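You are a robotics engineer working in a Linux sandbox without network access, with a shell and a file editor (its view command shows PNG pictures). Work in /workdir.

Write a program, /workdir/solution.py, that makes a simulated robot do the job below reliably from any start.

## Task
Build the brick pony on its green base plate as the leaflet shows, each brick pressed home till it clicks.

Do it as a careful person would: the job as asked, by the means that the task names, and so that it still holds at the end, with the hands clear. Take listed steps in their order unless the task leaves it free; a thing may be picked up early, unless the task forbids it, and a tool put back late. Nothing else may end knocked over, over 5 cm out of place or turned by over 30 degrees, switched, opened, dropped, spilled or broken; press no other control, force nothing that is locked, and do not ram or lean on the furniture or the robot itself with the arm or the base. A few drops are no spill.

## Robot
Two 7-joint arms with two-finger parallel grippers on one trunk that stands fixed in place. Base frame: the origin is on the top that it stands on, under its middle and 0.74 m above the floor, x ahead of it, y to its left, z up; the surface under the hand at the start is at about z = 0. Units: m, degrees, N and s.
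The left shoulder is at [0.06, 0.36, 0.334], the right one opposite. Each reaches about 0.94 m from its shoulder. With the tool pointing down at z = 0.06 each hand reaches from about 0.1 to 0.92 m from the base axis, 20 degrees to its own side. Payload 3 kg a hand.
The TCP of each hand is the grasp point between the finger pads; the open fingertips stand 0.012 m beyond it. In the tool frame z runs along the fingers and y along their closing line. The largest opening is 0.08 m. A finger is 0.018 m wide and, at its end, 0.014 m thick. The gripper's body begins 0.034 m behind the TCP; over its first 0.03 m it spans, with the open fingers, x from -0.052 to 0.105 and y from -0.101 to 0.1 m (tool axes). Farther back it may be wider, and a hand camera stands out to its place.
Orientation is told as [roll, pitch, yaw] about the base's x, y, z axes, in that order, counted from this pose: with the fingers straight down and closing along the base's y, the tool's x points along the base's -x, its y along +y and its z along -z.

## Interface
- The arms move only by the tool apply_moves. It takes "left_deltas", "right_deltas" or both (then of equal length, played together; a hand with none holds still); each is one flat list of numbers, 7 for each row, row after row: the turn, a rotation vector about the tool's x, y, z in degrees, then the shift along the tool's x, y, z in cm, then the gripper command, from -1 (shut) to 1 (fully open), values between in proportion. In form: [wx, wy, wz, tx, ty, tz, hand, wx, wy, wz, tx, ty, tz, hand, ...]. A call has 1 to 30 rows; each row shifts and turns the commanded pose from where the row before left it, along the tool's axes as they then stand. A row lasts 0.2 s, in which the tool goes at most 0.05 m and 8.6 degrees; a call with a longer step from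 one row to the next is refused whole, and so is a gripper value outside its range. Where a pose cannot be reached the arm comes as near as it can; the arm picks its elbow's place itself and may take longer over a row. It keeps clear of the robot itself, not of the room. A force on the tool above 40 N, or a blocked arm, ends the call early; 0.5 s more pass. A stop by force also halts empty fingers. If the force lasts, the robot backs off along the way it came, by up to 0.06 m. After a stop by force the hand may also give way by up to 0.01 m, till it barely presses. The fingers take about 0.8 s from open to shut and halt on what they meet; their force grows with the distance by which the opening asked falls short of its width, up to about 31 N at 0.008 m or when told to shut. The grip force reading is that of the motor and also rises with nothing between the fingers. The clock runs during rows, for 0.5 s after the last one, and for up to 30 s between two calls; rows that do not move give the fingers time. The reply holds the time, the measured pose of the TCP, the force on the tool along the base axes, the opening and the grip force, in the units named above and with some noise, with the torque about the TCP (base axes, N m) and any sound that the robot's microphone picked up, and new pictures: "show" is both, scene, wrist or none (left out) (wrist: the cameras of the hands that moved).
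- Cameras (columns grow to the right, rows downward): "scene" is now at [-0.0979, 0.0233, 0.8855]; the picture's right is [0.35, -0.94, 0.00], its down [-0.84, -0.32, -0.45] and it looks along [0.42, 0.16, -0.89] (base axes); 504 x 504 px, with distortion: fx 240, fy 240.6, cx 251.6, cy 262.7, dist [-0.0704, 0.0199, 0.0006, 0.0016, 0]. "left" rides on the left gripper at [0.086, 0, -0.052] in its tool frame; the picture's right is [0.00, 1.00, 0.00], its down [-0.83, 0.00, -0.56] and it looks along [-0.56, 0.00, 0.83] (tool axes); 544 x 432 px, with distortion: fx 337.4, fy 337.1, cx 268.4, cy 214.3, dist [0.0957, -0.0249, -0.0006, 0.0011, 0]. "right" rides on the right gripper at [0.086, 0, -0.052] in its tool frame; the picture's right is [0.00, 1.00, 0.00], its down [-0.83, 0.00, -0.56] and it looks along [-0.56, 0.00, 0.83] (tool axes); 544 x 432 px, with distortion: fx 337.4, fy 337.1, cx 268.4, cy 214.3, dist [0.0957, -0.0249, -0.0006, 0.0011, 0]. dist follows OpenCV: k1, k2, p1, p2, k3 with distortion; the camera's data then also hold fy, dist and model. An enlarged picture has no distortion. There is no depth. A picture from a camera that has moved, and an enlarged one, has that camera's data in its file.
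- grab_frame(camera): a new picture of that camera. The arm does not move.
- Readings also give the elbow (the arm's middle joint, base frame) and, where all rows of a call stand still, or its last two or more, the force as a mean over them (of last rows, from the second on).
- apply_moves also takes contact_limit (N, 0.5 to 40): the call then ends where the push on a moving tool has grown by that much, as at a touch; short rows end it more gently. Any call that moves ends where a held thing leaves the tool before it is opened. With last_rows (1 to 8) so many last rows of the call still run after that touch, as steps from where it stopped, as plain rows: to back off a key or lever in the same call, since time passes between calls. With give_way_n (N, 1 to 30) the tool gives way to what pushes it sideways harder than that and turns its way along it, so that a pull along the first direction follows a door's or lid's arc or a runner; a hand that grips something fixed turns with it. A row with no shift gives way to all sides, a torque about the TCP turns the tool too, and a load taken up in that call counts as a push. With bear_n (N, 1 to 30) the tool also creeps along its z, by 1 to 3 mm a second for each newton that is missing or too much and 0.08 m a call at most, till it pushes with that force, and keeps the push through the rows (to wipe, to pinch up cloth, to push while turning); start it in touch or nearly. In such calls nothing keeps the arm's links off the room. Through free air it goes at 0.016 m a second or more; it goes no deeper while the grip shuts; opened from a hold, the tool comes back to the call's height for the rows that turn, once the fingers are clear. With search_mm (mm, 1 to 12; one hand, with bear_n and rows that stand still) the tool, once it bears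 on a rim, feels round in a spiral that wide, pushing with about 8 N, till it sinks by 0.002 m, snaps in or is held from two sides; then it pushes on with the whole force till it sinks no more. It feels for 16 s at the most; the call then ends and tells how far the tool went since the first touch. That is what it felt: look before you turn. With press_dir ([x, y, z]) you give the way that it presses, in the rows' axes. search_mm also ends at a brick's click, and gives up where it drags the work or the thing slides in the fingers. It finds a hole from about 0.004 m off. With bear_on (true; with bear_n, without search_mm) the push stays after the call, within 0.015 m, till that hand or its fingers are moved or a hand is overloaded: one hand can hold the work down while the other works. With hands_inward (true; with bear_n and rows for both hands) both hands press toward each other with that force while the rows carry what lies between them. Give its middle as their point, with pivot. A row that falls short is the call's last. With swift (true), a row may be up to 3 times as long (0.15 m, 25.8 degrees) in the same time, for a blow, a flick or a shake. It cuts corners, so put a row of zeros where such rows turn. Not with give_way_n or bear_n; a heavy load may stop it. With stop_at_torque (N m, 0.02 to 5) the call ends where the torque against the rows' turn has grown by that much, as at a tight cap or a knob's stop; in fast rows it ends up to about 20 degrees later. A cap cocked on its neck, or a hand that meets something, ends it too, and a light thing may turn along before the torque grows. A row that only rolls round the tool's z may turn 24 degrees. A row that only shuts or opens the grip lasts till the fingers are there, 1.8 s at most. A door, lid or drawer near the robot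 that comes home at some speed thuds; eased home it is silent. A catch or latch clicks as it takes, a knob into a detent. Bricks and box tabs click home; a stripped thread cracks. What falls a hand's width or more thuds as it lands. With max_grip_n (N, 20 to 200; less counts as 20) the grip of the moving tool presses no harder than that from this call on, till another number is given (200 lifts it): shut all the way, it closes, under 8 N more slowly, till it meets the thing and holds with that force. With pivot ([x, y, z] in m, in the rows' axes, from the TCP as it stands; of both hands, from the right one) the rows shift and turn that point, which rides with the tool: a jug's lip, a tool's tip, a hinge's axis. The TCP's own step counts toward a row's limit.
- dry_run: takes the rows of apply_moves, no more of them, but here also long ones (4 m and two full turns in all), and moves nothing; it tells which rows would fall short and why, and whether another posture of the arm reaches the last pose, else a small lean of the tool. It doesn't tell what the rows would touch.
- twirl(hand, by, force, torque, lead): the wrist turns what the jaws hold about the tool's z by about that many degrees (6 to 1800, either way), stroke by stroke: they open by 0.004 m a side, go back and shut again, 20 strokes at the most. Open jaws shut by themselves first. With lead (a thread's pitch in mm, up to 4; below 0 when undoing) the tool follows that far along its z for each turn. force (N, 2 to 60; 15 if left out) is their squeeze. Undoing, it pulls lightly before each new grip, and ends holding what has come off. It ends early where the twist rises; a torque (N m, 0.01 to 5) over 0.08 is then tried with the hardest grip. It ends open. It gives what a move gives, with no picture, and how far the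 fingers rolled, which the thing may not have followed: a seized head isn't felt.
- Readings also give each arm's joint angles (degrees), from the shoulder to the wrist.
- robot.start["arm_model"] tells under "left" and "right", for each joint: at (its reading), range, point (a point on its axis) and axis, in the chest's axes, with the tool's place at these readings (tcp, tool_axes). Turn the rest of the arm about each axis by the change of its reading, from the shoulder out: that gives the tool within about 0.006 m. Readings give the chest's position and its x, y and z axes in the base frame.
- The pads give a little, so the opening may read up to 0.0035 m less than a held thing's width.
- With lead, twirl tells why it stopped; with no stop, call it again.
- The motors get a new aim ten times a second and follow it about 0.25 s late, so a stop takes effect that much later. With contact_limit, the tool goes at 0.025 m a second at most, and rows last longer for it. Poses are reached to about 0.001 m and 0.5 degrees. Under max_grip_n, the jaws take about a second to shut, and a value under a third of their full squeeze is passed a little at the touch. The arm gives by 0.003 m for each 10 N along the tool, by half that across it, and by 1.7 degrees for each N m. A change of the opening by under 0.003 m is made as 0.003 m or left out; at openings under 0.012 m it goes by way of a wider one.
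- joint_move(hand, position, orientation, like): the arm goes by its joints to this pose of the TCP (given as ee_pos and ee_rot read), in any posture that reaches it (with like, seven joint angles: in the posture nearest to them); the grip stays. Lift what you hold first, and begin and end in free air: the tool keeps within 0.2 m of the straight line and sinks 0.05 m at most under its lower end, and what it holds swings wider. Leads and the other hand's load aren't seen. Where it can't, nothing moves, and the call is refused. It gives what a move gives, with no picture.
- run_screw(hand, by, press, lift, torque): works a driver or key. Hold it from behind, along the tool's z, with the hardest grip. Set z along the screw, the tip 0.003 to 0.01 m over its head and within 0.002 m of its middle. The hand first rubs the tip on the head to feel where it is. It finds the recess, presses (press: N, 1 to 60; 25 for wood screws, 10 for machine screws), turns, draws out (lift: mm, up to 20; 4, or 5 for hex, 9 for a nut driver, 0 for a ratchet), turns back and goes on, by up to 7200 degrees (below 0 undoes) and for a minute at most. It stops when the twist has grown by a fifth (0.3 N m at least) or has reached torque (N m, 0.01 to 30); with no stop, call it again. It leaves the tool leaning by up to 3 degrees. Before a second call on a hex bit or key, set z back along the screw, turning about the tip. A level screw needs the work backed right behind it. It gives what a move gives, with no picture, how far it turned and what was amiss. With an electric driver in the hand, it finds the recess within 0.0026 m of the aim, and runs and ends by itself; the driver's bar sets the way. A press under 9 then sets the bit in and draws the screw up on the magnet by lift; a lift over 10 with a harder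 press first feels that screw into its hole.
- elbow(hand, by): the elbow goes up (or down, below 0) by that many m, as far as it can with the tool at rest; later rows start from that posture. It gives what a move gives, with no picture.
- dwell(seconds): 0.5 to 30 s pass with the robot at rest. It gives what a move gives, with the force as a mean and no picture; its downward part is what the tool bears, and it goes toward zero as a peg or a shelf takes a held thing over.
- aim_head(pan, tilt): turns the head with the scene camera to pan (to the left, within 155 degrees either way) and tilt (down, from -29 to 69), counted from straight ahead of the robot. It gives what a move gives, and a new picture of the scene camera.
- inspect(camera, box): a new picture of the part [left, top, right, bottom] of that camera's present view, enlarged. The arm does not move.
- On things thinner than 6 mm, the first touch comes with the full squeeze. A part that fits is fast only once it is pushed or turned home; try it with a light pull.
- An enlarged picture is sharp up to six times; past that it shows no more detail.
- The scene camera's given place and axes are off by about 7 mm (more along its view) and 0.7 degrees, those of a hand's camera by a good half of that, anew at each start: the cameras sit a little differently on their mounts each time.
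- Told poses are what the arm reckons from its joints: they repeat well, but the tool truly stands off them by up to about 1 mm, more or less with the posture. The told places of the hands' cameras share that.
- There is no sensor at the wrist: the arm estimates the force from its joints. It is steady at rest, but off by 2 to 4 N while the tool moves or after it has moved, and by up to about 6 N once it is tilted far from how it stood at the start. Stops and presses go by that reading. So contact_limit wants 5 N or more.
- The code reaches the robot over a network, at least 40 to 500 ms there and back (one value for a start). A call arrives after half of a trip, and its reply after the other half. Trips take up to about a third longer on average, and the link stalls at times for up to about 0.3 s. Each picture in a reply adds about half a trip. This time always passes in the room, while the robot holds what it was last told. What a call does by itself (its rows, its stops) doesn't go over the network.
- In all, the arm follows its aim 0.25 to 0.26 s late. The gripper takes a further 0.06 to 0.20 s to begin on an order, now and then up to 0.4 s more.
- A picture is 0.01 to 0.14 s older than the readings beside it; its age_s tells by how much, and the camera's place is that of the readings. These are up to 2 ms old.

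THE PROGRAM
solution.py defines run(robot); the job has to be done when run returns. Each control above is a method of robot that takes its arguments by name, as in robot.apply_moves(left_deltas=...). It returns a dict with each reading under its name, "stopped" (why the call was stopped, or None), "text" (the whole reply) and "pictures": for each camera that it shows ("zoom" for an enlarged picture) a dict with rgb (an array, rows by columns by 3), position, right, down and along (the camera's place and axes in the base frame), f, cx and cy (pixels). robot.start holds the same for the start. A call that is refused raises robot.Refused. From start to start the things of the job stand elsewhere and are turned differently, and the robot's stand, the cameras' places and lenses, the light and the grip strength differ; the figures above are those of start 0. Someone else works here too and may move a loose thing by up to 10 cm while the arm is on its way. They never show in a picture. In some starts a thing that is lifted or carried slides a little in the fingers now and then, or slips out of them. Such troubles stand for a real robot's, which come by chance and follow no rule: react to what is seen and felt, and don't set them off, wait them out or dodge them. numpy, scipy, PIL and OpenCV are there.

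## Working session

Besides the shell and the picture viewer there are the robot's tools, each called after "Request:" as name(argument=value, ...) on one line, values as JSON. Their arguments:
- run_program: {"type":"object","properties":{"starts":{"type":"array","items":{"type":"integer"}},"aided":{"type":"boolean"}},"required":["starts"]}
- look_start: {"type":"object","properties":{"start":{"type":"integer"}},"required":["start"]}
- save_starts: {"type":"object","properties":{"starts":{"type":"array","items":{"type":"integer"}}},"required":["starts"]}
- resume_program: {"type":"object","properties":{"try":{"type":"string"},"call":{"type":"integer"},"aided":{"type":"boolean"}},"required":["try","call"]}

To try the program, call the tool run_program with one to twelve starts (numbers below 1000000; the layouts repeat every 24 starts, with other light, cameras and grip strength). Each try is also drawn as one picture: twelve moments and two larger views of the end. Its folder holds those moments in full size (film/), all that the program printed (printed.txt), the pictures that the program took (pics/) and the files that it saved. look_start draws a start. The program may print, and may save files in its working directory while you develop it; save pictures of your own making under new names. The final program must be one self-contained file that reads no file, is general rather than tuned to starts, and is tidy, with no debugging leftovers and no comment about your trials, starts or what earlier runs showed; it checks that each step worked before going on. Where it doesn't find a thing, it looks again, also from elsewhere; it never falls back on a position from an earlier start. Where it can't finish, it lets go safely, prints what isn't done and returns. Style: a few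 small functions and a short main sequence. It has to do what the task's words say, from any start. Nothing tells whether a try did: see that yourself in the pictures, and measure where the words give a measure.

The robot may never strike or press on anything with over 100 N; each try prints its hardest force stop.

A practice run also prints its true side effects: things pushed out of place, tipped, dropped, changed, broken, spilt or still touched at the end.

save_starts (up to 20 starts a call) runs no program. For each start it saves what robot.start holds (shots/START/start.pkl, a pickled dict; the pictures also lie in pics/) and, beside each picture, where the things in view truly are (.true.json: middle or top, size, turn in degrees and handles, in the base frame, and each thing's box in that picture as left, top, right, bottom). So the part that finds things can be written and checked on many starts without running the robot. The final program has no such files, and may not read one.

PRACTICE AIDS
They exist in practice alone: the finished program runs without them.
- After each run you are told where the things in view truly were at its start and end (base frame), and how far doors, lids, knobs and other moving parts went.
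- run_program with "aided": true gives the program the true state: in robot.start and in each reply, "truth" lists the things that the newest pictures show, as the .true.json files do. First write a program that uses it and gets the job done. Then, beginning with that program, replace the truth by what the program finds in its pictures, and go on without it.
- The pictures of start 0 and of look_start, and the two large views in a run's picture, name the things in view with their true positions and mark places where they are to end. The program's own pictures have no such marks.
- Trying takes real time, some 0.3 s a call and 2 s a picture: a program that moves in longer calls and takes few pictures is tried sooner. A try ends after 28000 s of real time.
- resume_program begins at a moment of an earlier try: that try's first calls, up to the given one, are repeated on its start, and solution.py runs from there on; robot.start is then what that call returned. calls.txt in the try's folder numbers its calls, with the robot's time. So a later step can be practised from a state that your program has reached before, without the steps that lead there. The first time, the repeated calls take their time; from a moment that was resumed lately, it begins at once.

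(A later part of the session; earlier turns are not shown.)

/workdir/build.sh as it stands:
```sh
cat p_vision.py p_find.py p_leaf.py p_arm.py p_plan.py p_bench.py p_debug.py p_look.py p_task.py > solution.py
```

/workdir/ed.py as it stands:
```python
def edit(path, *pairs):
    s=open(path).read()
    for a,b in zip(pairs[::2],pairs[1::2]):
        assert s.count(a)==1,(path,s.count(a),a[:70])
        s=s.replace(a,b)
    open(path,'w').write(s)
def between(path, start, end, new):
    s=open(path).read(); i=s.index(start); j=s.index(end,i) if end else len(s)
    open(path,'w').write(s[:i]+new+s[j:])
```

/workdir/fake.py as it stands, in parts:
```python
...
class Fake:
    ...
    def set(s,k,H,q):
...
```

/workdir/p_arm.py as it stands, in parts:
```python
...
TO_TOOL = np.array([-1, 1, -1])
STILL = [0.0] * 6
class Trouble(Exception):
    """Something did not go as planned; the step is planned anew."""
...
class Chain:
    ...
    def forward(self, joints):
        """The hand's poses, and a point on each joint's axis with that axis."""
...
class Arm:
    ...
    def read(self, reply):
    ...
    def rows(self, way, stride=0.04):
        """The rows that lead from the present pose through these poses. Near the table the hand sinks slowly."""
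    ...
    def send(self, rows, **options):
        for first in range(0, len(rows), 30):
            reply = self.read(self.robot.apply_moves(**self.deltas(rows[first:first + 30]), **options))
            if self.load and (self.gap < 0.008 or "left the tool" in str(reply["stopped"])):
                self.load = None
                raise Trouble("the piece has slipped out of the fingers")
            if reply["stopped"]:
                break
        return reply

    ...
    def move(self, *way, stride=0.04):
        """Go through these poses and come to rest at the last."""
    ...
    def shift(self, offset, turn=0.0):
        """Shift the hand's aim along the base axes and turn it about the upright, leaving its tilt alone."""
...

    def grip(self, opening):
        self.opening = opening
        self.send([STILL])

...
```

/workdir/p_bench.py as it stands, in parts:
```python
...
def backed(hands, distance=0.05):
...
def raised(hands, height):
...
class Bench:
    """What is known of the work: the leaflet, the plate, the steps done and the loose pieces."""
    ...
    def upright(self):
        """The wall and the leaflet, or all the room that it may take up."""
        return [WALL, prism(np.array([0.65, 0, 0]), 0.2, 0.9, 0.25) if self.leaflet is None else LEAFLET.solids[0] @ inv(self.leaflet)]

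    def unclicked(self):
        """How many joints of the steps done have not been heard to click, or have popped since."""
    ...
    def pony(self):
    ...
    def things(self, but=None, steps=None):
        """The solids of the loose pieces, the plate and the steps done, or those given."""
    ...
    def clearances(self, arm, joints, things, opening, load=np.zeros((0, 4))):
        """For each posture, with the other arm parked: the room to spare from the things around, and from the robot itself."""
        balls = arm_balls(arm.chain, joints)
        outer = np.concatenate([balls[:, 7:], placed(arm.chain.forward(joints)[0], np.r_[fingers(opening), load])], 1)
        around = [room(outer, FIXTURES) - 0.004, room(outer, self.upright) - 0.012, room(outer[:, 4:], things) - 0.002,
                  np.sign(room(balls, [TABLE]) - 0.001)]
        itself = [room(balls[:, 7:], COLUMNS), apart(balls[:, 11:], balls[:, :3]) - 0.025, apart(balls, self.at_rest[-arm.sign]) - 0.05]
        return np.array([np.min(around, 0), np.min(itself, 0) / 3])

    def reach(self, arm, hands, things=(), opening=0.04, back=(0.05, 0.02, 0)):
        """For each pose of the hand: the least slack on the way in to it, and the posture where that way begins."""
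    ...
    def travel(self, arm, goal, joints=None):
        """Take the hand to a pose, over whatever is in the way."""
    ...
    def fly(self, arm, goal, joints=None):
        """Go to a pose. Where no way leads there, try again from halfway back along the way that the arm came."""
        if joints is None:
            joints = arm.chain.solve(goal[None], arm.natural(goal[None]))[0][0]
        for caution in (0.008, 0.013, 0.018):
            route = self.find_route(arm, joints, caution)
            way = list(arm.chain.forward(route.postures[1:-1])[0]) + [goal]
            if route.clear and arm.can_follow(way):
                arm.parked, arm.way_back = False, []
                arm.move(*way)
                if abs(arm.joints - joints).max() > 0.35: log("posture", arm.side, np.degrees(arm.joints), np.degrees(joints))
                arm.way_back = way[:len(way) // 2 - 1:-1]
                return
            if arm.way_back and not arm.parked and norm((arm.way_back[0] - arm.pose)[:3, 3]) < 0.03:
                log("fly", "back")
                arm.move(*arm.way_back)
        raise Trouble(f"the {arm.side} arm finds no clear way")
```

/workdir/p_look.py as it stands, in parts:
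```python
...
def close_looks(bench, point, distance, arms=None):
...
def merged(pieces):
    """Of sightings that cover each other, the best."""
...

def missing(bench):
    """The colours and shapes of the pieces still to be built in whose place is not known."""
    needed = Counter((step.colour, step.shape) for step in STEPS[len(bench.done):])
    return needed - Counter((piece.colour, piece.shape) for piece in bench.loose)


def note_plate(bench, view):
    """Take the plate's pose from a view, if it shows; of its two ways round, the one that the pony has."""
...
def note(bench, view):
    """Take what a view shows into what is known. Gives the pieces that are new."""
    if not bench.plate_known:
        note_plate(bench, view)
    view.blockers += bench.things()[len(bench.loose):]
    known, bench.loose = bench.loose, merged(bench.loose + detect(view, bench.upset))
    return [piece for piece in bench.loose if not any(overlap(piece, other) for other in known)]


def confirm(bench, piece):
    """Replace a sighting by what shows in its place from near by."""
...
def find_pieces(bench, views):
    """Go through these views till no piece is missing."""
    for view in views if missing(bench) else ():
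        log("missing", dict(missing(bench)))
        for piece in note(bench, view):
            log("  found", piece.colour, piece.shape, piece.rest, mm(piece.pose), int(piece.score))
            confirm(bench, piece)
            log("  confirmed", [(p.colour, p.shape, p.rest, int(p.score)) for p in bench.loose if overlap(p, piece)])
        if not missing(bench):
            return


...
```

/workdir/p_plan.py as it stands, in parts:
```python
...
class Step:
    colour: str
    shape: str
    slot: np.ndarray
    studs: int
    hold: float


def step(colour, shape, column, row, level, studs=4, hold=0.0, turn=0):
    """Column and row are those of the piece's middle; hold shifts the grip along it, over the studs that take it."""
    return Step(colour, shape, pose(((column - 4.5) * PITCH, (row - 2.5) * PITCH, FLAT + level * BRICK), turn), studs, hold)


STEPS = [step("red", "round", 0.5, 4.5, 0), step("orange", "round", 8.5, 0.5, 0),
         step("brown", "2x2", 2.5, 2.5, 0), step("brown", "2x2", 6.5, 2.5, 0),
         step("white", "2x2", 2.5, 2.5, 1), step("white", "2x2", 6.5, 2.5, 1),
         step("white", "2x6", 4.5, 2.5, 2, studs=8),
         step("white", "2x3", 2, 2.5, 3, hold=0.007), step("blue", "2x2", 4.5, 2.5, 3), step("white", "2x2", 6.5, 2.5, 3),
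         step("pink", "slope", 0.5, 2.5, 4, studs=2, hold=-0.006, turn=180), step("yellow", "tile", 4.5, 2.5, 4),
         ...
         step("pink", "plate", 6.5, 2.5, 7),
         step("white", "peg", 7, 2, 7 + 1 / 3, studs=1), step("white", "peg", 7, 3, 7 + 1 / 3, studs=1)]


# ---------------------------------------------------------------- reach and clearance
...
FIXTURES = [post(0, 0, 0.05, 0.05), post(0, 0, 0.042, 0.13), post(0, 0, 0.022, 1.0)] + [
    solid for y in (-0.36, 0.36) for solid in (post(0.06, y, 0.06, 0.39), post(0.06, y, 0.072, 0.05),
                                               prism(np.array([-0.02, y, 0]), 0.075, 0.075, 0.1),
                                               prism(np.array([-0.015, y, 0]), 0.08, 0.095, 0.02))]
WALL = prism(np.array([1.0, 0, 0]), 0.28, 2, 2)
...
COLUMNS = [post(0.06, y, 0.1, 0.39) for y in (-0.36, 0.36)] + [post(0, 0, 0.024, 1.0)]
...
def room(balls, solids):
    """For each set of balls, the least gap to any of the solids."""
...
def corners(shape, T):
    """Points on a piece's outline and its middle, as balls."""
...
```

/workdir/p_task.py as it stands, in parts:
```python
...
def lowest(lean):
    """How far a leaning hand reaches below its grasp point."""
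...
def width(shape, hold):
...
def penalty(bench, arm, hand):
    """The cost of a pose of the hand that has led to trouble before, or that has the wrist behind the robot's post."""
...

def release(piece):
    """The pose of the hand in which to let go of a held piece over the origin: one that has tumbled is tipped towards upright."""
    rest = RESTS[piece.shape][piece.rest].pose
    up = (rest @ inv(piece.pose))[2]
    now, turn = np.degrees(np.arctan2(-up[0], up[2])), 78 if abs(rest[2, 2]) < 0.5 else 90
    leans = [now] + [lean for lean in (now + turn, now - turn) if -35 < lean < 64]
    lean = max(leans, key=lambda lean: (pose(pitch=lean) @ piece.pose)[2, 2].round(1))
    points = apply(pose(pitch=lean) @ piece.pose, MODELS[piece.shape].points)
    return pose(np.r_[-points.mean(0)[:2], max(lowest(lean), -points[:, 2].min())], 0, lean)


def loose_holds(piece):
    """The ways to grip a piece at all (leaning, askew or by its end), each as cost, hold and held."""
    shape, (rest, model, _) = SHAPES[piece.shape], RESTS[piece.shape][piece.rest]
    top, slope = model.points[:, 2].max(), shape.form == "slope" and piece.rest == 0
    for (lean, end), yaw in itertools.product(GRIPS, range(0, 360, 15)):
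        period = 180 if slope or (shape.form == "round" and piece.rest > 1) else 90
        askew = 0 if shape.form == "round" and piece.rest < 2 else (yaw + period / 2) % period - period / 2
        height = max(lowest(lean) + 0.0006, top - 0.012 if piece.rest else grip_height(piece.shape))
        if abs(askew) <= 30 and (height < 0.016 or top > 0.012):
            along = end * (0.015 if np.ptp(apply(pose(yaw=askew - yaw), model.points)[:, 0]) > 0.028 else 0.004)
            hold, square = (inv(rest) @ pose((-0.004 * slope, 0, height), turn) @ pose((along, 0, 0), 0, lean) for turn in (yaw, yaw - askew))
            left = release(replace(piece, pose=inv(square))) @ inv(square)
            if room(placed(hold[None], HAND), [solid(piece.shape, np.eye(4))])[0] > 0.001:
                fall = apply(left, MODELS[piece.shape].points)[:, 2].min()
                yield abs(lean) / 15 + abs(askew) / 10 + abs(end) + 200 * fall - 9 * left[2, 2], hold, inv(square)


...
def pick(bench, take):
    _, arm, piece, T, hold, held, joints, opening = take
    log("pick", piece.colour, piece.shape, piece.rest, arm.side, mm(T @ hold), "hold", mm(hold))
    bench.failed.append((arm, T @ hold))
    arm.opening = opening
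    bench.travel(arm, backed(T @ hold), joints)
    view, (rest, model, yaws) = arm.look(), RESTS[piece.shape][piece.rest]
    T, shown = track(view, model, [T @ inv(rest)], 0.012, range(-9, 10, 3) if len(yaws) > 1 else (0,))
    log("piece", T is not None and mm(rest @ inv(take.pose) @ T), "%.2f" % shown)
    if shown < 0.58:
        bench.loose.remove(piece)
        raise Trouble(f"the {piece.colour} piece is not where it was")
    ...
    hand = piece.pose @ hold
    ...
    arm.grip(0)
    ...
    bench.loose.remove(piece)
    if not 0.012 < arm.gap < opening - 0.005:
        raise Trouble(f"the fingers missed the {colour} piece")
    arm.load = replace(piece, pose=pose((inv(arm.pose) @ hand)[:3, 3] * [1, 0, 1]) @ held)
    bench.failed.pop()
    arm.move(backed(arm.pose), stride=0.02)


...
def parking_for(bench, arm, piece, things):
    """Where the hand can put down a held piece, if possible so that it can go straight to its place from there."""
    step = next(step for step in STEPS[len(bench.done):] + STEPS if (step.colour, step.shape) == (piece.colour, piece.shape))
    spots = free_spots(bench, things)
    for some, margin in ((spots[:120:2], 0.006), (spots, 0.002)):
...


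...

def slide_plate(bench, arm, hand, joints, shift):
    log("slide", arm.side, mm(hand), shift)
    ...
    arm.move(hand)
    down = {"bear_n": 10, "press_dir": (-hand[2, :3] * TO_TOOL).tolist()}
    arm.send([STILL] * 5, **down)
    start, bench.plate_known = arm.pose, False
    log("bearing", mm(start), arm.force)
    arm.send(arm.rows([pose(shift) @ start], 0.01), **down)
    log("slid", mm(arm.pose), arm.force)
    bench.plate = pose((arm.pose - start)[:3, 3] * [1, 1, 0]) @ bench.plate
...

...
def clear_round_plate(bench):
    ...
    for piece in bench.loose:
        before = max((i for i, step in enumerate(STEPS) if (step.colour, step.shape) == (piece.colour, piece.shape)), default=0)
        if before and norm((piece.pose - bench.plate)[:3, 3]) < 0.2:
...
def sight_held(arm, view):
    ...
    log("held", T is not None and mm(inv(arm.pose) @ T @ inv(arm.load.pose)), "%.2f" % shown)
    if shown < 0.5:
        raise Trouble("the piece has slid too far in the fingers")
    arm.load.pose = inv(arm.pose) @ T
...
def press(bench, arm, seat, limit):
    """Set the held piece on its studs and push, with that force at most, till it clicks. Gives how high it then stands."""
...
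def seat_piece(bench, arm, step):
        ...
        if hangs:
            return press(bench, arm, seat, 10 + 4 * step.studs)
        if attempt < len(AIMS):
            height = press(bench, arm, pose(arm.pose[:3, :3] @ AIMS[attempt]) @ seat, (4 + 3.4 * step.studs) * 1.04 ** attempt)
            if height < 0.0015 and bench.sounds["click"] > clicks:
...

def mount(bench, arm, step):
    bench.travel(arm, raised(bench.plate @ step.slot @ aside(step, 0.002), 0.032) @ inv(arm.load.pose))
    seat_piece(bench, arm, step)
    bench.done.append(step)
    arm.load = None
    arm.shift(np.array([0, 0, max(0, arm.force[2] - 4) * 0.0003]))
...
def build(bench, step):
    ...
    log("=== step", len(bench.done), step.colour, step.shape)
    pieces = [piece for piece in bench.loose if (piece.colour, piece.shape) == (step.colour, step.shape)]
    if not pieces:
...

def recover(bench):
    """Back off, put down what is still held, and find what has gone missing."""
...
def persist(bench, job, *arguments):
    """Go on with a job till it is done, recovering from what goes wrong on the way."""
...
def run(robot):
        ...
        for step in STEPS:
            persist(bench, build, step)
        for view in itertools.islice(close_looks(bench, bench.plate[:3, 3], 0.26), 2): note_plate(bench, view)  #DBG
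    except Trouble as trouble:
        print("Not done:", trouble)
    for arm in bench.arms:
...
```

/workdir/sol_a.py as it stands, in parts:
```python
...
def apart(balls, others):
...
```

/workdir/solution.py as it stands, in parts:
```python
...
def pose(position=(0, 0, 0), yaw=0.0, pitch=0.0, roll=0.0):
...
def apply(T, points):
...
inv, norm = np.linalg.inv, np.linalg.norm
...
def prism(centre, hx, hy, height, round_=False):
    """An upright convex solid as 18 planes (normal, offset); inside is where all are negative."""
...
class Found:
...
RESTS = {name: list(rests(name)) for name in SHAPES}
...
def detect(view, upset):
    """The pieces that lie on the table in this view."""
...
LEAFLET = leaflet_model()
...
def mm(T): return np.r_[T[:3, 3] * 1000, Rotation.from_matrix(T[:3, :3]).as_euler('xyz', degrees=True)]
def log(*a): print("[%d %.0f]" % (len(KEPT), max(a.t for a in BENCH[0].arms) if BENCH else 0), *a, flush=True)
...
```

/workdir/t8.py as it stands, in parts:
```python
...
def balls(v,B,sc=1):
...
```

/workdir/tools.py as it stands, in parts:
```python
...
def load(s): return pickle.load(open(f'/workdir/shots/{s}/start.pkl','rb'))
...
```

View /workdir/v/show.png

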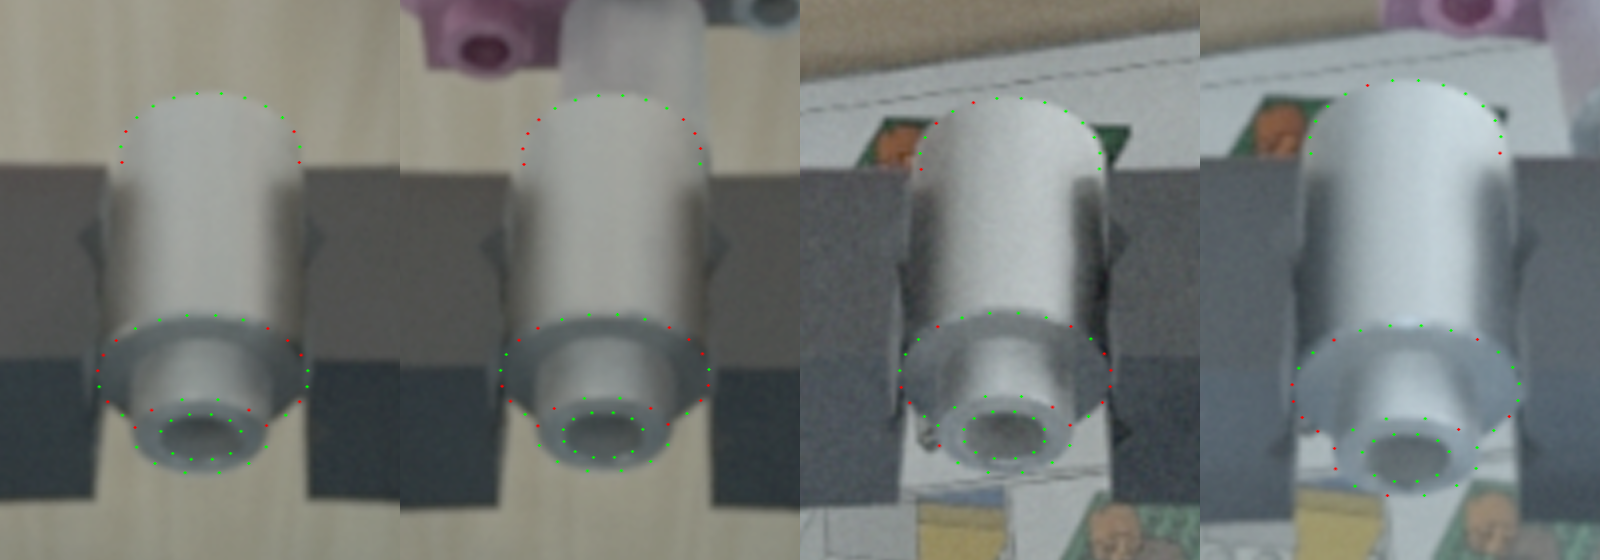

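```bash
cd /workdir && export OMP_NUM_THREADS=1 && python - <<'E'
from ed import *
edit('p_arm.py',
'(self.gap < 0.008 or','(self.gap < 0.003 or',
'''    def grip(self, opening):''','''    def raise_elbow(self, joints):
        """Bring an elbow that has drifted to a side back up to where that posture has it."""
        wanted, actual = self.chain.forward(np.array([joints, self.joints]))[1][:, 3, 2]
        if wanted - actual > 0.008:
            before = np.degrees(self.joints), self.pose, self.t  #DBG
            self.read(self.robot.elbow(hand=self.side, by=wanted - actual))
            log("elbow", "%.3f" % (wanted - actual), before[0][:3], np.degrees(self.joints)[:3], np.degrees(joints)[:3], mm(inv(before[1]) @ self.pose)[:3], "%.1f" % (self.t - before[2]))

    def grip(self, opening):''')
edit('p_bench.py',
'''                if abs(arm.joints - joints).max() > 0.35: log("posture", arm.side, np.degrees(arm.joints), np.degrees(joints))
''','''                arm.raise_elbow(joints)
                if abs(arm.joints - joints).max() > 1.2: log("posture", arm.side, np.degrees(arm.joints), np.degrees(joints))
''',
'''        """The wall and the leaflet, or all the room that it may take up."""
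        return [WALL, prism(np.array([0.65, 0, 0]), 0.2, 0.9, 0.25) if self.leaflet is None else LEAFLET.solids[0] @ inv(self.leaflet)]
''','''        """The wall, the leaflet and another that may stand to the left of the pieces; at first, all the room that they may take up."""
        if self.leaflet is None:
            return [WALL, prism(np.array([0.65, 0, 0]), 0.2, 0.9, 0.25)]
        beside = max([0.39] + [piece.pose[1, 3] for piece in self.loose]) + 0.27
        return [WALL] + [LEAFLET.solids[0] @ inv(T) for T in (self.leaflet, pose((0.53, beside, 0)))]
''')
edit('p_look.py',
'''def missing(bench):
    """The colours and shapes of the pieces still to be built in whose place is not known."""
    needed = Counter((step.colour, step.shape) for step in STEPS[len(bench.done):])
    return needed - Counter((piece.colour, piece.shape) for piece in bench.loose)
''','''def kind(piece):
    return piece.colour, piece.shape


def missing(bench):
    """The kinds of the pieces still to be built in whose place is not known."""
    return Counter(map(kind, STEPS[len(bench.done):])) - Counter(map(kind, bench.loose))


def surplus(bench):
    return Counter(map(kind, bench.loose)) - Counter(map(kind, STEPS[len(bench.done):]))
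''',
'''    known, bench.loose = bench.loose, merged(bench.loose + detect(view, bench.upset))
''','''    seen = [piece for piece in detect(view, bench.upset) if room(corners(piece.shape, piece.pose)[None], FIXTURES)[0] > -0.012]
    known, bench.loose = bench.loose, merged(bench.loose + seen)
''',
'''    """Go through these views till no piece is missing."""
''','''    """Have a close look at the kinds that seem too many; then go through these views till no piece is missing."""
    for piece in sorted(bench.loose, key=lambda piece: piece.score):
        if piece in bench.loose and kind(piece) in surplus(bench):
            log("surplus", kind(piece), mm(piece.pose), int(piece.score))
            confirm(bench, piece)
''')
edit('p_task.py',
'''def release(piece):
    """The pose of the hand in which to let go of a held piece over the origin: one that has tumbled is tipped towards upright."""
    rest = RESTS[piece.shape][piece.rest].pose
    up = (rest @ inv(piece.pose))[2]
    now, turn = np.degrees(np.arctan2(-up[0], up[2])), 78 if abs(rest[2, 2]) < 0.5 else 90
    leans = [now] + [lean for lean in (now + turn, now - turn) if -35 < lean < 64]
    lean = max(leans, key=lambda lean: (pose(pitch=lean) @ piece.pose)[2, 2].round(1))
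''','''def uprightness(shape, T):
    """1 for a piece that stands. The longest one cannot be gripped by its ends, and gets off its side only by way of an end."""
    return round(T[2, 2] - 0.6 * abs(T[2, 1]) * (shape == "2x6"), 1)


def release(piece):
    """The pose of the hand in which to let go of a held piece over the origin: one that has tumbled is tipped towards upright."""
    rest = RESTS[piece.shape][piece.rest].pose
    up = (rest @ inv(piece.pose))[2]
    now, turn = np.degrees(np.arctan2(-up[0], up[2])), 78 if abs(uprightness(piece.shape, rest)) < 0.5 else 90
    leans = [now] + [lean for lean in (now + turn, now - turn) if -35 < lean < 64]
    lean = max(leans, key=lambda lean: uprightness(piece.shape, pose(pitch=lean) @ piece.pose))
''',
'200 * fall - 9 * left[2, 2], hold','200 * fall - 12 * uprightness(piece.shape, left), hold',
'    if shown < 0.58:\n        bench.loose.remove','    if shown < (0.48 if piece.rest else 0.58):\n        bench.loose.remove',
'    if not 0.012 < arm.gap < opening - 0.005:','    if not 0.003 < arm.gap < opening - 0.005:',
'if (step.colour, step.shape) == (piece.colour, piece.shape))\n    spots','if kind(step) == kind(piece))\n    spots',
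'enumerate(STEPS) if (step.colour, step.shape) == (piece.colour, piece.shape))','enumerate(STEPS) if kind(step) == kind(piece))',
'if (piece.colour, piece.shape) == (step.colour, step.shape)]','if kind(piece) == kind(step)]',
'    if shown < 0.5:\n        raise Trouble("the piece has slid','    if shown < (0.4 if arm.load.shape == "peg" else 0.5):\n        raise Trouble("the piece has slid',
'''def slide_plate(bench, arm, hand, joints, shift):''','''def bear(arm, rows, force):
    """Follow these rows while pushing straight down with that force."""
    arm.send(rows, bear_n=force, press_dir=(-arm.pose[2, :3] * TO_TOOL).tolist())


def slide_plate(bench, arm, hand, joints, shift):''',
'''    down = {"bear_n": 10, "press_dir": (-hand[2, :3] * TO_TOOL).tolist()}
    arm.send([STILL] * 5, **down)
''','''    bear(arm, [STILL] * 5, 10)
''',
'    arm.send(arm.rows([pose(shift) @ start], 0.01), **down)\n','    bear(arm, arm.rows([pose(shift) @ start], 0.01), 10)\n',
'(4 + 3.4 * step.studs) * 1.04 ** attempt)','step.force * 1.04 ** attempt)',
'return press(bench, arm, seat, 10 + 4 * step.studs)','return press(bench, arm, seat, step.force + 8)',
'''def recover(bench):''','''def press_again(bench, step):
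    """Press with shut fingers on whatever stands over a step's piece."""
    x, y, _ = spot = apply(step.slot, (step.hold, 0, 0))
    points = bench.pony().points
    top = points[(abs(points - spot)[:, :2] < (0.009, 0.014)).all(1), 2].max() + 0.005
    hands = np.array([bench.plate @ pose((x, y, top + lowest(lean)), yaw, lean) for lean in (0, -12, 12) for yaw in (0, 180)])
    ways = [(i // 2 + 2 * arm.parked + penalty(bench, arm, hands[i]), arm, hands[i], joints) for arm in bench.arms
            for i, (slack, joints) in enumerate(zip(*bench.reach(arm, hands, bench.things(), 0, (0.03, 0)))) if slack > 0]
    log("again", STEPS.index(step), len(ways), bench.unclicked())
    if ways:
        _, arm, hand, joints = min(ways, key=lambda way: way[0])
        arm.opening = 0
        bench.travel(arm, backed(hand, 0.03), joints)
        arm.move(hand)
        bear(arm, [STILL] * 10, step.force)
        log("borne", mm(inv(hand) @ arm.pose), arm.force, bench.unclicked())
        arm.shift(np.array([0, 0, 0.015]))
        arm.move(raised(hand, 0.035))


def mend(bench):
    """If a joint has been heard to pop, press on the last piece and on each leg till it clicks again."""
    for step in bench.done[-1:] + [leg for leg in LEGS if leg in bench.done]:
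        if bench.unclicked() > 0:
            press_again(bench, step)
    return True


def check_pony(bench):
    mend(bench)
    if bench.unclicked() > 0:
        print("Not done: a joint has not clicked")
    if not any(note_plate(bench, view) for view in itertools.islice(close_looks(bench, bench.plate[:3, 3], 0.26), 2)):
        print("Not done: the pony does not look as the leaflet shows it")
    return True


def recover(bench):''',
'''            persist(bench, build, step)
        for view in itertools.islice(close_looks(bench, bench.plate[:3, 3], 0.26), 2): note_plate(bench, view)  #DBG
''','''            persist(bench, build, step)
            persist(bench, mend)
        persist(bench, check_pony)
''',
'''        print("Not done:", trouble)''','''        print(f"Not done: the last {len(STEPS) - len(bench.done)} pieces, because {trouble}")''')
edit('p_plan.py',
'''    studs: int
    hold: float
''','''    force: float
    hold: float
''',
'turn), studs, hold)','turn), 4 + 3.4 * studs, hold)',
'''7 + 1 / 3, studs=1)]
''','''7 + 1 / 3, studs=1)]
LEGS = STEPS[2:4]
''')
E
grep -n "\.studs" p_*.py; sh build.sh; python - <<'E'
import solution as S, pickle, numpy as np
from fake import Fake
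LAY=pickle.load(open('layouts.pkl','rb')); LEAF=pickle.load(open('leaf.pkl','rb'))
S.log=lambda *a: print(*a) if a[0] in('again',) else None
for s in (1,2,9,22):
    b=S.Bench(Fake(S,s)); b.leaflet=LEAF[s]; b.plate=[p for p in LAY[s] if p[1]=='base'][0][2]; b.plate_known=True
    for n in (8,14,17,20):
        b.done=S.STEPS[:n]; b.sounds['click']=n-1
        S.mend(b)
# tumbled 2x6 plans
for r in range(4):
    p=S.Found('white','2x6',S.pose((0.35,0,0))@S.RESTS['2x6'][r].pose,1,r)
    c,hold,held=min(S.loose_holds(p),key=lambda w:w[0] if S.width('2x6',w[1])<0.06 else 99)
    H=S.release(S.replace(p,pose=held)); print(r,round(c,1),S.mm(p.pose@hold).round(),S.mm(H).round(),(H@held)[2,:3].round(2))
E
```

```text
again 7 10 1Traceback (most recent call last):
  File "<stdin>", line 9, in <module>
  File "/workdir/solution.py", line 1487, in mend
    press_again(bench, step)
    ~~~~~~~~~~~^^^^^^^^^^^^^
  File "/workdir/solution.py", line 1475, in press_again
    bench.travel(arm, backed(hand, 0.03), joints)
    ~~~~~~~~~~~~^^^^^^^^^^^^^^^^^^^^^^^^^^^^^^^^^
  File "/workdir/solution.py", line 816, in travel
    self.park(other)
    ~~~~~~~~~^^^^^^^
  File "/workdir/solution.py", line 820, in park
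    self.fly(arm, self.parking(arm))
    ~~~~~~~~^^^^^^^^^^^^^^^^^^^^^^^^
  File "/workdir/solution.py", line 849, in fly
    arm.raise_elbow(joints)
    ~~~~~~~~~~~~~~~^^^^^^^^
  File "/workdir/solution.py", line 594, in raise_elbow
    self.read(self.robot.elbow(hand=self.side, by=wanted - actual))
              ^^^^^^^^^^^^^^^^
AttributeError: 'Fake' object has no attribute 'elbow'
```

```bash
cd /workdir && export OMP_NUM_THREADS=1 && cat >> fake.py <<'E'
    def elbow(s,hand,by):
        H=s.S.pose(s.state[hand+'_ee_pos'],*s.state[hand+'_ee_rot'][::-1])
        for _ in range(8): s.set(hand,H,np.radians(s.state[hand+'_joint angles']))
        return dict(s.state)
E
python - <<'E' 2>&1 | grep -v Gimbal
import solution as S, pickle, numpy as np
from fake import Fake
LAY=pickle.load(open('layouts.pkl','rb')); LEAF=pickle.load(open('leaf.pkl','rb'))
out=[]
S.log=lambda *a: out.append(a[1:3]) if a[0] in('again',) else None
for s in (1,2,9,22):
    b=S.Bench(Fake(S,s)); b.leaflet=LEAF[s]; b.plate=[p for p in LAY[s] if p[1]=='base'][0][2]; b.plate_known=True
    for n in (8,14,17,20):
        b.done=S.STEPS[:n]; b.sounds['click']=n-1
        S.mend(b)
    print(s,out); out.clear()
for r in range(4):
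    p=S.Found('white','2x6',S.pose((0.35,0,0))@S.RESTS['2x6'][r].pose,1,r)
    c,hold,held=min(S.loose_holds(p),key=lambda w:w[0] if S.width('2x6',w[1])<0.06 else 99)
    H=S.release(S.replace(p,pose=held)); print(r,round(c,1),S.mm(p.pose@hold).round(),S.mm(H).round(),(H@held)[2,:3].round(2))
E
(python t14.py 0 1 2 3 4 5 6 7 8 9 10 11 2>&1 | grep -v "^     fly" > a.txt &) ; timeout 560 python t14.py 12 13 14 15 16 17 18 19 20 21 22 23 2>&1 | grep -v "^     fly" > b.txt; cat a.txt b.txt | cut -c1-200
```

```text
1 [(7, 10), (2, 10), (3, 10), (13, 11), (2, 10), (3, 11), (16, 11), (2, 5), (3, 11), (19, 11), (2, 1), (3, 11)]
2 [(7, 12), (2, 12), (3, 12), (13, 12), (2, 12), (3, 12), (16, 12), (2, 6), (3, 12), (19, 12), (2, 2), (3, 12)]
9 [(7, 10), (2, 10), (3, 12), (13, 12), (2, 10), (3, 12), (16, 12), (2, 4), (3, 12), (19, 12), (2, 1), (3, 12)]
22 [(7, 12), (2, 12), (3, 12), (13, 12), (2, 12), (3, 12), (16, 12), (2, 6), (3, 12), (19, 12), (2, 2), (3, 12)]
0 -12.0 [350.   0.  18.   0.   0.   0.] [ 0.  0. 18.  0.  0.  0.] [0. 0. 1.]
1 1.9 [350.   0.  15.   0. -28.   0.] [ 9.  0. 48.  0. 62.  0.] [ 1.  0. -0.]
2 -10.1 [350.   0.  84.   0. -28.   0.] [36.  0. 29.  0. 50.  0.] [0.21 0.   0.98]
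3 1.9 [350.  -0.  20.   0. -28.   0.] [ 4.  5. 48.  0. 62.  0.] [-1.  0.  0.]
Still running in the background as job /tmp/bash_jobs.1000/3cbac601d374 (pid 4517).
```

```bash
cd /workdir && sleep 100; pgrep -f t14.py; cat a.txt b.txt | cut -c1-220
```

```text
4524
12 relays 10 ['slide left [ 0.13 -0.14  0.  ] lean 46 after 3', 'cleared 0'] sim 548 94s
13 relays 7 ['cleared 0'] sim 469 47s
14 relays 8 ['cleared 0'] sim 534 55s
15 relays 9 ['slide left [ 0.11  0.14 -0.  ] lean 15 after 3', 'cleared 0'] sim 509 106s
16 relays 8 ['cleared 0'] sim 510 50s
17 relays 10 ['slide left [ 0.13 -0.05  0.  ] lean -0 after 0', 'cleared 0'] sim 630 81s
     TROUBLE the right hand did not get to its place: None
     TROUBLE the right hand did not get to its place: None
     TROUBLE the right hand did not get to its place: None
     TROUBLE the right hand did not get to its place: None
     TROUBLE the right hand did not get to its place: None
18 relays 5 ['cleared 0', 'FAILED the right hand did not get to its place: None at 0'] sim 100 18s
19 relays 6 ['cleared 0'] sim 473 47s
```

```bash
cd /workdir && export OMP_NUM_THREADS=1; timeout 200 python t14.py 18 -v 2>&1 | cut -c1-200 | head -40; cat a.txt | cut -c1-200
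```

```text
     pick round left [157.26 -91.25  18.    -0.    15.   -74.67]
     pick round right [400.   -40.    18.     0.     0.    40.38]
     short [-4.44 -2.59 -1.74 -0.25  0.44 -0.01] [0. 0. 0.] [  2.   6.  -7. 169.  10.   4.  20.]
     short [-4.53 -2.64 -1.77 -0.26  0.45 -0.01] [0. 0. 0.] [  2.   6.  -7. 169.  10.   4.  20.]
     short [-4.62 -2.68 -1.81 -0.26  0.45 -0.01] [0. 0. 0.] [  2.   6.  -7. 169.   9.   4.  21.]
     TROUBLE the right hand did not get to its place: None
     pick round right [400.   -40.    18.     0.     0.    43.24]
     short [-3.43 -2.09 -1.35 -0.2   0.34 -0.01] [0. 0. 0.] [  6.   6. -10. 169.  13.   4.  18.]
     short [-3.61 -2.19 -1.42 -0.21  0.36 -0.01] [0. 0. 0.] [  5.   6.  -9. 169.  12.   4.  18.]
     short [-3.78 -2.27 -1.49 -0.22  0.37 -0.01] [0. 0. 0.] [  5.   6.  -9. 169.  12.   4.  19.]
     TROUBLE the right hand did not get to its place: None
     pick round right [400.   -40.    18.     0.     0.    43.24]
     short [-3.38 -2.06 -1.33 -0.2   0.33 -0.01] [0. 0. 0.] [  6.   6. -10. 169.  13.   4.  18.]
     short [-3.56 -2.16 -1.4  -0.21  0.35 -0.01] [0. 0. 0.] [  5.   6.  -9. 169.  13.   4.  18.]
     short [-3.73 -2.25 -1.47 -0.22  0.37 -0.01] [0. 0. 0.] [  5.   6.  -9. 169.  12.   4.  19.]
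     TROUBLE the right hand did not get to its place: None
     pick round right [400.   -40.    18.     0.     0.    43.24]
     short [-3.37 -2.06 -1.33 -0.2   0.33 -0.01] [0. 0. 0.] [  6.   6. -10. 169.  13.   4.  18.]
     short [-3.56 -2.16 -1.4  -0.21  0.35 -0.01] [0. 0. 0.] [  5.   6.  -9. 169.  13.   4.  18.]
     short [-3.73 -2.24 -1.47 -0.22  0.37 -0.01] [0. 0. 0.] [  5.   6.  -9. 169.  12.   4.  19.]
     TROUBLE the right hand did not get to its place: None
     pick round right [400.   -40.    18.     0.     0.    43.24]
     short [-3.37 -2.06 -1.33 -0.2   0.33 -0.01] [0. 0. 0.] [  6.   6. -10. 169.  13.   4.  18.]
     short [-3.56 -2.16 -1.4  -0.21  0.35 -0.01] [0. 0. 0.] [  5.   6.  -9. 169.  13.   4.  18.]
     short [-3.73 -2.24 -1.47 -0.22  0.37 -0.01] [0. 0. 0.] [  5.   6.  -9. 169.  12.   4.  19.]
     TROUBLE the right hand did not get to its place: None
18 relays 5 ['cleared 0', 'FAILED the right hand did not get to its place: None at 0'] sim 100 16s
```

```bash
cd /workdir && export OMP_NUM_THREADS=1; cat a.txt | cut -c1-200; python - <<'E'
from ed import *
edit('p_bench.py',
'''        itself = [room(balls[:, 7:], COLUMNS), apart(balls[:, 11:], balls[:, :3]) - 0.025, apart(balls, self.at_rest[-arm.sign]) - 0.05]
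''','''        itself = [room(balls[:, 7:], COLUMNS), apart(balls[:, 11:], balls[:, :3]) - 0.025, apart(balls, self.at_rest[-arm.sign]) - 0.05,
                  0.3 * abs(joints[:, None] - arm.chain.limits).min((1, 2)) - 0.018]
''')
edit('p_task.py',
'''def mount(bench, arm, step):
''','''def mount(bench, arm, step):
    bench.failed.append((arm, bench.plate @ step.slot @ inv(arm.load.pose)))
''','''    bench.done.append(step)
''','''    bench.failed.pop()
    bench.done.append(step)
''')
E
sh build.sh; timeout 500 python t14.py 18 20 21 22 23 2>&1 | grep -v "^     fly" | cut -c1-200; cat a.txt | cut -c1-200
```

```text
0 relays 7 ['slide left [ 0.19 -0.18  0.  ] lean 46 after 3', 'cleared 0'] sim 516 90s
1 relays 7 ['cleared 0'] sim 547 65s
2 relays 6 ['cleared 0'] sim 450 37s
     TROUBLE the left hand did not get to its place: None
     TROUBLE the left hand did not get to its place: None
3 relays 8 ['cleared 0'] sim 498 53s
4 relays 9 ['slide left [0.08 0.01 0.  ] lean 0 after 1', 'cleared 0'] sim 566 69s
5 relays 7 ['cleared 0'] sim 511 51s
     TROUBLE the left hand did not get to its place: None
     TROUBLE the left hand did not get to its place: None
     TROUBLE the left hand did not get to its place: None
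     TROUBLE the left hand did not get to its place: None
     TROUBLE the left hand did not get to its place: None
6 relays 14 ['cleared 0', 'FAILED the left hand did not get to its place: None at 18'] sim 717 72s
7 relays 10 ['slide left [0.02 0.17 0.  ] lean -0 after 1', 'cleared 0'] sim 613 86s
8 relays 12 ['cleared 0'] sim 618 72s
9 relays 6 ['cleared 0'] sim 469 41s
10 relays 7 ['slide left [ 0.02  0.09 -0.  ] lean 0 after 0', 'cleared 0'] sim 506 51s
11 relays 6 ['slide right [ 0.04 -0.16 -0.  ] lean -0 after 0', 'cleared 0'] sim 522 52s
18 relays 9 ['slide left [0.   0.16 0.  ] lean -0 after 2', 'cleared 0'] sim 525 65s
20 relays 8 ['cleared 0'] sim 593 55s
21 relays 9 ['slide left [ 0.08  0.01 -0.  ] lean 15 after 0', 'cleared 0'] sim 460 50s
22 relays 3 ['cleared 0'] sim 407 28s
23 relays 7 ['cleared 0'] sim 494 48s
0 relays 7 ['slide left [ 0.19 -0.18  0.  ] lean 46 after 3', 'cleared 0'] sim 516 90s
1 relays 7 ['cleared 0'] sim 547 65s
2 relays 6 ['cleared 0'] sim 450 37s
     TROUBLE the left hand did not get to its place: None
     TROUBLE the left hand did not get to its place: None
3 relays 8 ['cleared 0'] sim 498 53s
4 relays 9 ['slide left [0.08 0.01 0.  ] lean 0 after 1', 'cleared 0'] sim 566 69s
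5 relays 7 ['cleared 0'] sim 511 51s
     TROUBLE the left hand did not get to its place: None
     TROUBLE the left hand did not get to its place: None
     TROUBLE the left hand did not get to its place: None
     TROUBLE the left hand did not get to its place: None
     TROUBLE the left hand did not get to its place: None
6 relays 14 ['cleared 0', 'FAILED the left hand did not get to its place: None at 18'] sim 717 72s
7 relays 10 ['slide left [0.02 0.17 0.  ] lean -0 after 1', 'cleared 0'] sim 613 86s
8 relays 12 ['cleared 0'] sim 618 72s
9 relays 6 ['cleared 0'] sim 469 41s
10 relays 7 ['slide left [ 0.02  0.09 -0.  ] lean 0 after 0', 'cleared 0'] sim 506 51s
11 relays 6 ['slide right [ 0.04 -0.16 -0.  ] lean -0 after 0', 'cleared 0'] sim 522 52s
```

```bash
cd /workdir && export OMP_NUM_THREADS=1; (timeout 280 python t14.py 3 -v 2>&1 | grep -B3 -E "TROUBLE|relays" | cut -c1-200 | tail -14 > a.txt &); timeout 280 python t14.py 6 -v 2>&1 | grep -B4 -E "TROUBLE|relays" | cut -c1-200 | tail -22; sleep 5; cat a.txt
```

```text
     pick peg left [445.19 352.61  18.    -0.     0.    30.85]
     short [-2.7   2.07 -2.94  0.24  0.36  0.03] [0. 0. 0.] [ 28. -29.   9. 169.   7.  39.  28.]
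     short [-2.82  2.12 -3.05  0.24  0.37  0.03] [0. 0. 0.] [ 28. -29.   8. 169.   6.  39.  29.]
     short [-2.91  2.16 -3.14  0.25  0.38  0.03] [0. 0. 0.] [ 29. -29.   7. 169.   6.  39.  29.]
     TROUBLE the left hand did not get to its place: None
     pick peg right [340.  -20.   18.    0.    0.  -18.6]
     pick peg left [381.15 540.43  18.     0.    -0.     0.05]
     pick peg right [340.  -20.   18.    0.    0.  -18.6]
6 relays 12 ['cleared 0'] sim 734 65s
     pick plate left [420.25 134.43  12.6    0.    -0.    25.02]
     pick peg right [266.4  132.92  18.    -0.     0.    89.95]
     pick peg right [232.9  194.21  18.     0.     0.   120.37]
3 relays 8 ['cleared 0'] sim 480 51s
```

Request:
run_program(starts=[25,26,27,28,29,30,31,32])

```text
start 25: the program ran to its end; ended at 1440 s after 845 calls; force stops 0; side effects: none; picture: runs/023_start25/film.png
truly, at the start (base frame, m): green base plate middle [0.304, 0.082, 0.005], turned 78.0 degrees; red round brick middle [0.427, -0.011, 0.012], turned -46.0 degrees; brown two-by-two brick middle [0.114, 0.131, 0.012], turned 125.0 degrees; brown two-by-two brick middle [0.367, 0.257, 0.012], turned 109.0 degrees; white two-by-two brick middle [0.226, -0.065, 0.012], turned -22.0 degrees; white two-by-two brick middle [0.392, -0.07, 0.012], turned -147.0 degrees; white two-by-six brick middle [0.188, -0.213, 0.012], turned 134.0 degrees; white two-by-three brick middle [0.176, 0.222, 0.012], turned -5.0 degrees; blue two-by-two brick middle [0.316, -0.091, 0.012], turned 92.0 degrees; white two-by-two brick middle [0.488, 0.474, 0.012], turned -16.0 degrees; pink two-by-two sloped brick middle [0.173, 0.293, 0.012], turned -25.0 degrees; yellow two-by-two building tile middle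 [0.422, -0.29, 0.003], turned 141.0 degrees; white two-by-two brick middle [0.284, 0.375, 0.012], turned -35.0 degrees; white two-by-three brick middle [0.497, 0.381, 0.012], turned -157.0 degrees; pink two-by-two sloped brick middle [0.404, 0.34, 0.012], turned 65.0 degrees; white one-by-two brick middle [0.236, 0.268, 0.012], turned 167.0 degrees
truly, at the end (base frame, m): green base plate middle [0.308, 0.079, 0.005], turned 78.0 degrees; red round brick middle [0.264, 0.023, 0.018], turned -102.0 degrees; brown two-by-two brick middle [0.315, 0.11, 0.018], turned 79.0 degrees; brown two-by-two brick middle [0.302, 0.048, 0.018], turned 78.0 degrees; white two-by-two brick middle [0.302, 0.048, 0.037], turned -12.0 degrees; white two-by-two brick middle [0.315, 0.11, 0.076], turned -101.0 degrees; white two-by-six brick middle [0.309, 0.079, 0.057], turned -102.0 degrees; white two-by-three brick middle [0.317, 0.118, 0.114], turned 78.0 degrees; blue two-by-two brick middle [0.309, 0.079, 0.076], turned 79.0 degrees; white two-by-two brick middle [0.315, 0.11, 0.037], turned -101.0 degrees; pink two-by-two sloped brick middle [0.312, 0.095, 0.133], turned -102.0 degrees; yellow two-by-two building tile middle [0.309, 0.079, 0.086], turned -102.0 degrees; white two-by-two brick middle [0.315, 0.11, 0.095], turned -12.0 degrees; white two-by-three brick middle [0.301, 0.04, 0.076], turned -102.0 degrees; pink two-by-two sloped brick middle [0.296, 0.016, 0.095], turned -102.0 degrees; white one-by-two brick middle [0.317, 0.118, 0.133], turned 168.0 degrees
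peg 0 left [369.85 484.73  18.    -0.     0.    60.09] hold [  0.   0.  18.   0.   0. -90.]
[152 1394] piece [-0.95 -0.7   0.   -0.   -0.   -0.8 ] 0.74
[152 1394] colours {'white': 0.23}
[152 1397] grip 0.0149 [-0.44 -0.36  0.2   0.    0.4   0.21] [ 0.02 -0.74  0.88]
[153 1404] swung? [ 1.32  0.04 -0.57 -0.03  1.32 -0.04] 0.66 0.60
[153 1404] held [ 0.56  0.09 -0.03  0.    0.06  0.  ] 0.60
[153 1404] plate [-0.12  0.12 -0.07  0.8  -0.19 -0.07] 0.73 near [-0.01 -0.11 -0.11] 0.73
[154 1407] plate [-0.09 -0.12  0.12  0.75 -0.22  0.05] 0.74 near [-0.05 -0.17 -0.14] 0.69
[154 1411]   miss 3 [ 0.58 -0.18  0.73] -0.00 [ 0.37 -0.11] [0.3 0.  0.7]
[154 1412]   push [ 0.33 -0.64  2.38  0.37 -0.11  0.06] [0.2 0.1 4.6]
[154 1413]   push [ 0.11 -0.59  1.68  0.37 -0.11  0.06] [-0.3 -0.2  4.3]
[154 1414]   push [ 0.24 -0.78  0.38  0.37 -0.11  0.06] [-0.1  0.   4.4]
[154 1415]   push [ 0.24 -0.78  0.38  0.37 -0.11  0.06] [-0.1  0.   4.5]
[154 1416] told ['heard: click']
[154 1416]   push [ 0.37 -0.82 -0.32  0.17  0.09  0.06] [1.4 0.5 7.2]
[154 1417] seen 0 [-0.4 -0.1  4. ]
[155 1424] plate seen [307.71  80.65   0.42   0.47  -0.34  78.59] 0.6807896216643603 0.34898854428713305
[155 1440] elbow 0.052 [-24.9 -50.8 -39.7] [-59.5 -38.6 -13.3] [-75.13 -37.33   0.01] [ 0.1   0.03 -0.2 ] 1.6
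done 20 0 ................................................................................................................................................................................................................................................................................................................................................................................................................................................................................................................................................................................................................................................................................................................................................................................................................................................................................................................................................................................................................................................................................................................................................................................................................................................

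start 26: the program ran to its end; ended at 1318 s after 734 calls; force stops 3, the hardest at 40 N; side effects: none; picture: runs/023_start26/film.png
truly, at the start (base frame, m): green base plate middle [0.398, -0.106, 0.005], turned 16.0 degrees; orange round brick middle [0.474, 0.049, 0.012], turned -33.0 degrees; red round brick middle [0.254, -0.101, 0.012], turned 36.0 degrees; brown two-by-two brick middle [0.393, 0.115, 0.012], turned -36.0 degrees; brown two-by-two brick middle [0.367, 0.176, 0.012], turned -141.0 degrees; white two-by-two brick middle [0.196, -0.255, 0.012], turned 126.0 degrees; white two-by-two brick middle [0.432, -0.228, 0.012], turned -46.0 degrees; white two-by-six brick middle [0.24, -0.173, 0.012], turned -169.0 degrees; white two-by-three brick middle [0.334, 0.315, 0.012], turned 14.0 degrees; blue two-by-two brick middle [0.177, 0.004, 0.012], turned -61.0 degrees; white two-by-two brick middle [0.467, 0.229, 0.012], turned 40.0 degrees; pink two-by-two sloped brick middle [0.203, 0.186, 0.012], turned -48.0 degrees; yellow two-by-two building tile middle [0.415, -0.342, 0.003], turned -144.0 degrees; white two-by-two brick middle [0.06, 0.138, 0.012], turned 53.0 degrees; white two-by-three brick middle [0.295, 0.1, 0.012], turned -23.0 degrees; pink two-by-two sloped brick middle [0.299, 0.221, 0.012], turned 113.0 degrees
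truly, at the end (base frame, m): green base plate middle [0.404, -0.105, 0.005], turned 20.0 degrees; orange round brick middle [0.475, -0.114, 0.018], turned -70.0 degrees; red round brick middle [0.333, -0.096, 0.018], turned 20.0 degrees; brown two-by-two brick middle [0.434, -0.094, 0.018], turned -70.0 degrees; brown two-by-two brick middle [0.374, -0.116, 0.018], turned -70.0 degrees; white two-by-two brick middle [0.434, -0.094, 0.076], turned 110.0 degrees; white two-by-two brick middle [0.374, -0.116, 0.037], turned 20.0 degrees; white two-by-six brick middle [0.404, -0.105, 0.057], turned -160.0 degrees; white two-by-three brick middle [0.442, -0.092, 0.114], turned 20.0 degrees; blue two-by-two brick middle [0.404, -0.105, 0.076], turned -70.0 degrees; white two-by-two brick middle [0.434, -0.094, 0.037], turned 109.0 degrees; pink two-by-two sloped brick middle [0.344, -0.126, 0.095], turned -161.0 degrees; yellow two-by-two building tile middle [0.404, -0.105, 0.086], turned -160.0 degrees; white two-by-two brick middle [0.434, -0.094, 0.095], turned 20.0 degrees; white two-by-three brick middle [0.367, -0.118, 0.076], turned 19.0 degrees; pink two-by-two sloped brick middle [0.419, -0.1, 0.133], turned -160.0 degrees
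67.09]
[127 1257] === step 19 white peg
[128 1257] pick white peg 0 right [340.     0.    18.     0.     0.   -52.91] hold [  0.   0.  18.   0.   0. -90.]
[129 1268] piece [-0.6   0.06  0.   -0.    0.   -1.5 ] 0.76
[129 1268] colours {'white': 0.24}
[129 1273] grip 0.015 [ 0.34 -0.35 -0.5   0.   -0.1   0.01] [0.55 0.97 1.  ]
[130 1278] swung? [-0.15  0.02  0.53  0.01  0.47 -0.01] 0.60 0.59
[130 1278] held [-0.33  0.04  0.67  0.03  0.07 -0.  ] 0.59
[130 1278] plate [-0.68  0.14  0.55  0.24  0.27 -0.25] 0.74 near [ 0.09 -0.07  0.16] 0.69
[131 1282] plate [-0.17  0.22  0.33  0.27  0.22 -0.02] 0.77 near [ 0.12 -0.21  0.15] 0.69
[131 1286]   miss 2 [ 0.04  0.01 -0.13] -0.00 [-0.13 -0.03] [-0.4 -0.3  0.8]
[131 1287]   push [-0.09  0.27  3.13 -0.03 -0.03  0.27] [-0.6 -0.8  4.5]
[131 1288]   push [ 0.1   0.2   2.43 -0.03 -0.03  0.27] [-0.4 -0.1  4.3]
[131 1289]   push [ 0.21  0.16  1.13 -0.03 -0.03  0.27] [-1.1 -0.2  5.1]
[131 1290] told ['heard: click']
[131 1290]   push [ 0.18  0.06  0.43 -0.03 -0.03  0.27] [-1.   0.2  5.1]
[131 1292] seen 0 [-1.   0.1  5.3]
[132 1300] plate seen [ 404.24 -104.94    0.54    0.06    0.06   19.57] 0.6894522141949171 0.4115094861185731
[132 1318] elbow 0.062 [-21.8 -53.1 -41.4] [-59.6 -38.9 -13.2] [-75.14 -37.3   -0.01] [ 0.17  0.26 -0.3 ] 1.8
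done 20 0 ................................................................................................................................................................................................................................................................................................................................................................................................................................................................................................................................................................................................................................................................................................................................................................................................................................................................................................................................................................................................................................................................................................................................................................................................................................................

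start 27: the program ran to its end; ended at 1217 s after 728 calls; force stops 0; side effects: none; picture: runs/023_start27/film.png
truly, at the start (base frame, m): green base plate middle [0.408, -0.104, 0.005], turned -5.0 degrees; orange round brick middle [0.391, 0.379, 0.012], turned 69.0 degrees; red round brick middle [0.136, 0.048, 0.012], turned 61.0 degrees; brown two-by-two brick middle [0.347, 0.488, 0.012], turned -114.0 degrees; brown two-by-two brick middle [0.372, 0.059, 0.012], turned 12.0 degrees; white two-by-two brick middle [0.014, -0.151, 0.012], turned -3.0 degrees; white two-by-two brick middle [0.128, -0.147, 0.012], turned 71.0 degrees; white two-by-six brick middle [0.228, 0.061, 0.012], turned 169.0 degrees; white two-by-three brick middle [0.105, 0.187, 0.012], turned -11.0 degrees; blue two-by-two brick middle [0.275, -0.021, 0.012], turned 101.0 degrees; white two-by-two brick middle [0.464, 0.206, 0.012], turned 132.0 degrees; yellow two-by-two building tile middle [0.267, -0.075, 0.003], turned 64.0 degrees; white two-by-two brick middle [0.219, 0.338, 0.012], turned 13.0 degrees; white two-by-three brick middle [0.323, 0.433, 0.012], turned 0.0 degrees; pink two-by-two sloped brick middle [0.475, 0.36, 0.012], turned -17.0 degrees; white one-by-two brick middle [0.379, 0.233, 0.012], turned 78.0 degrees
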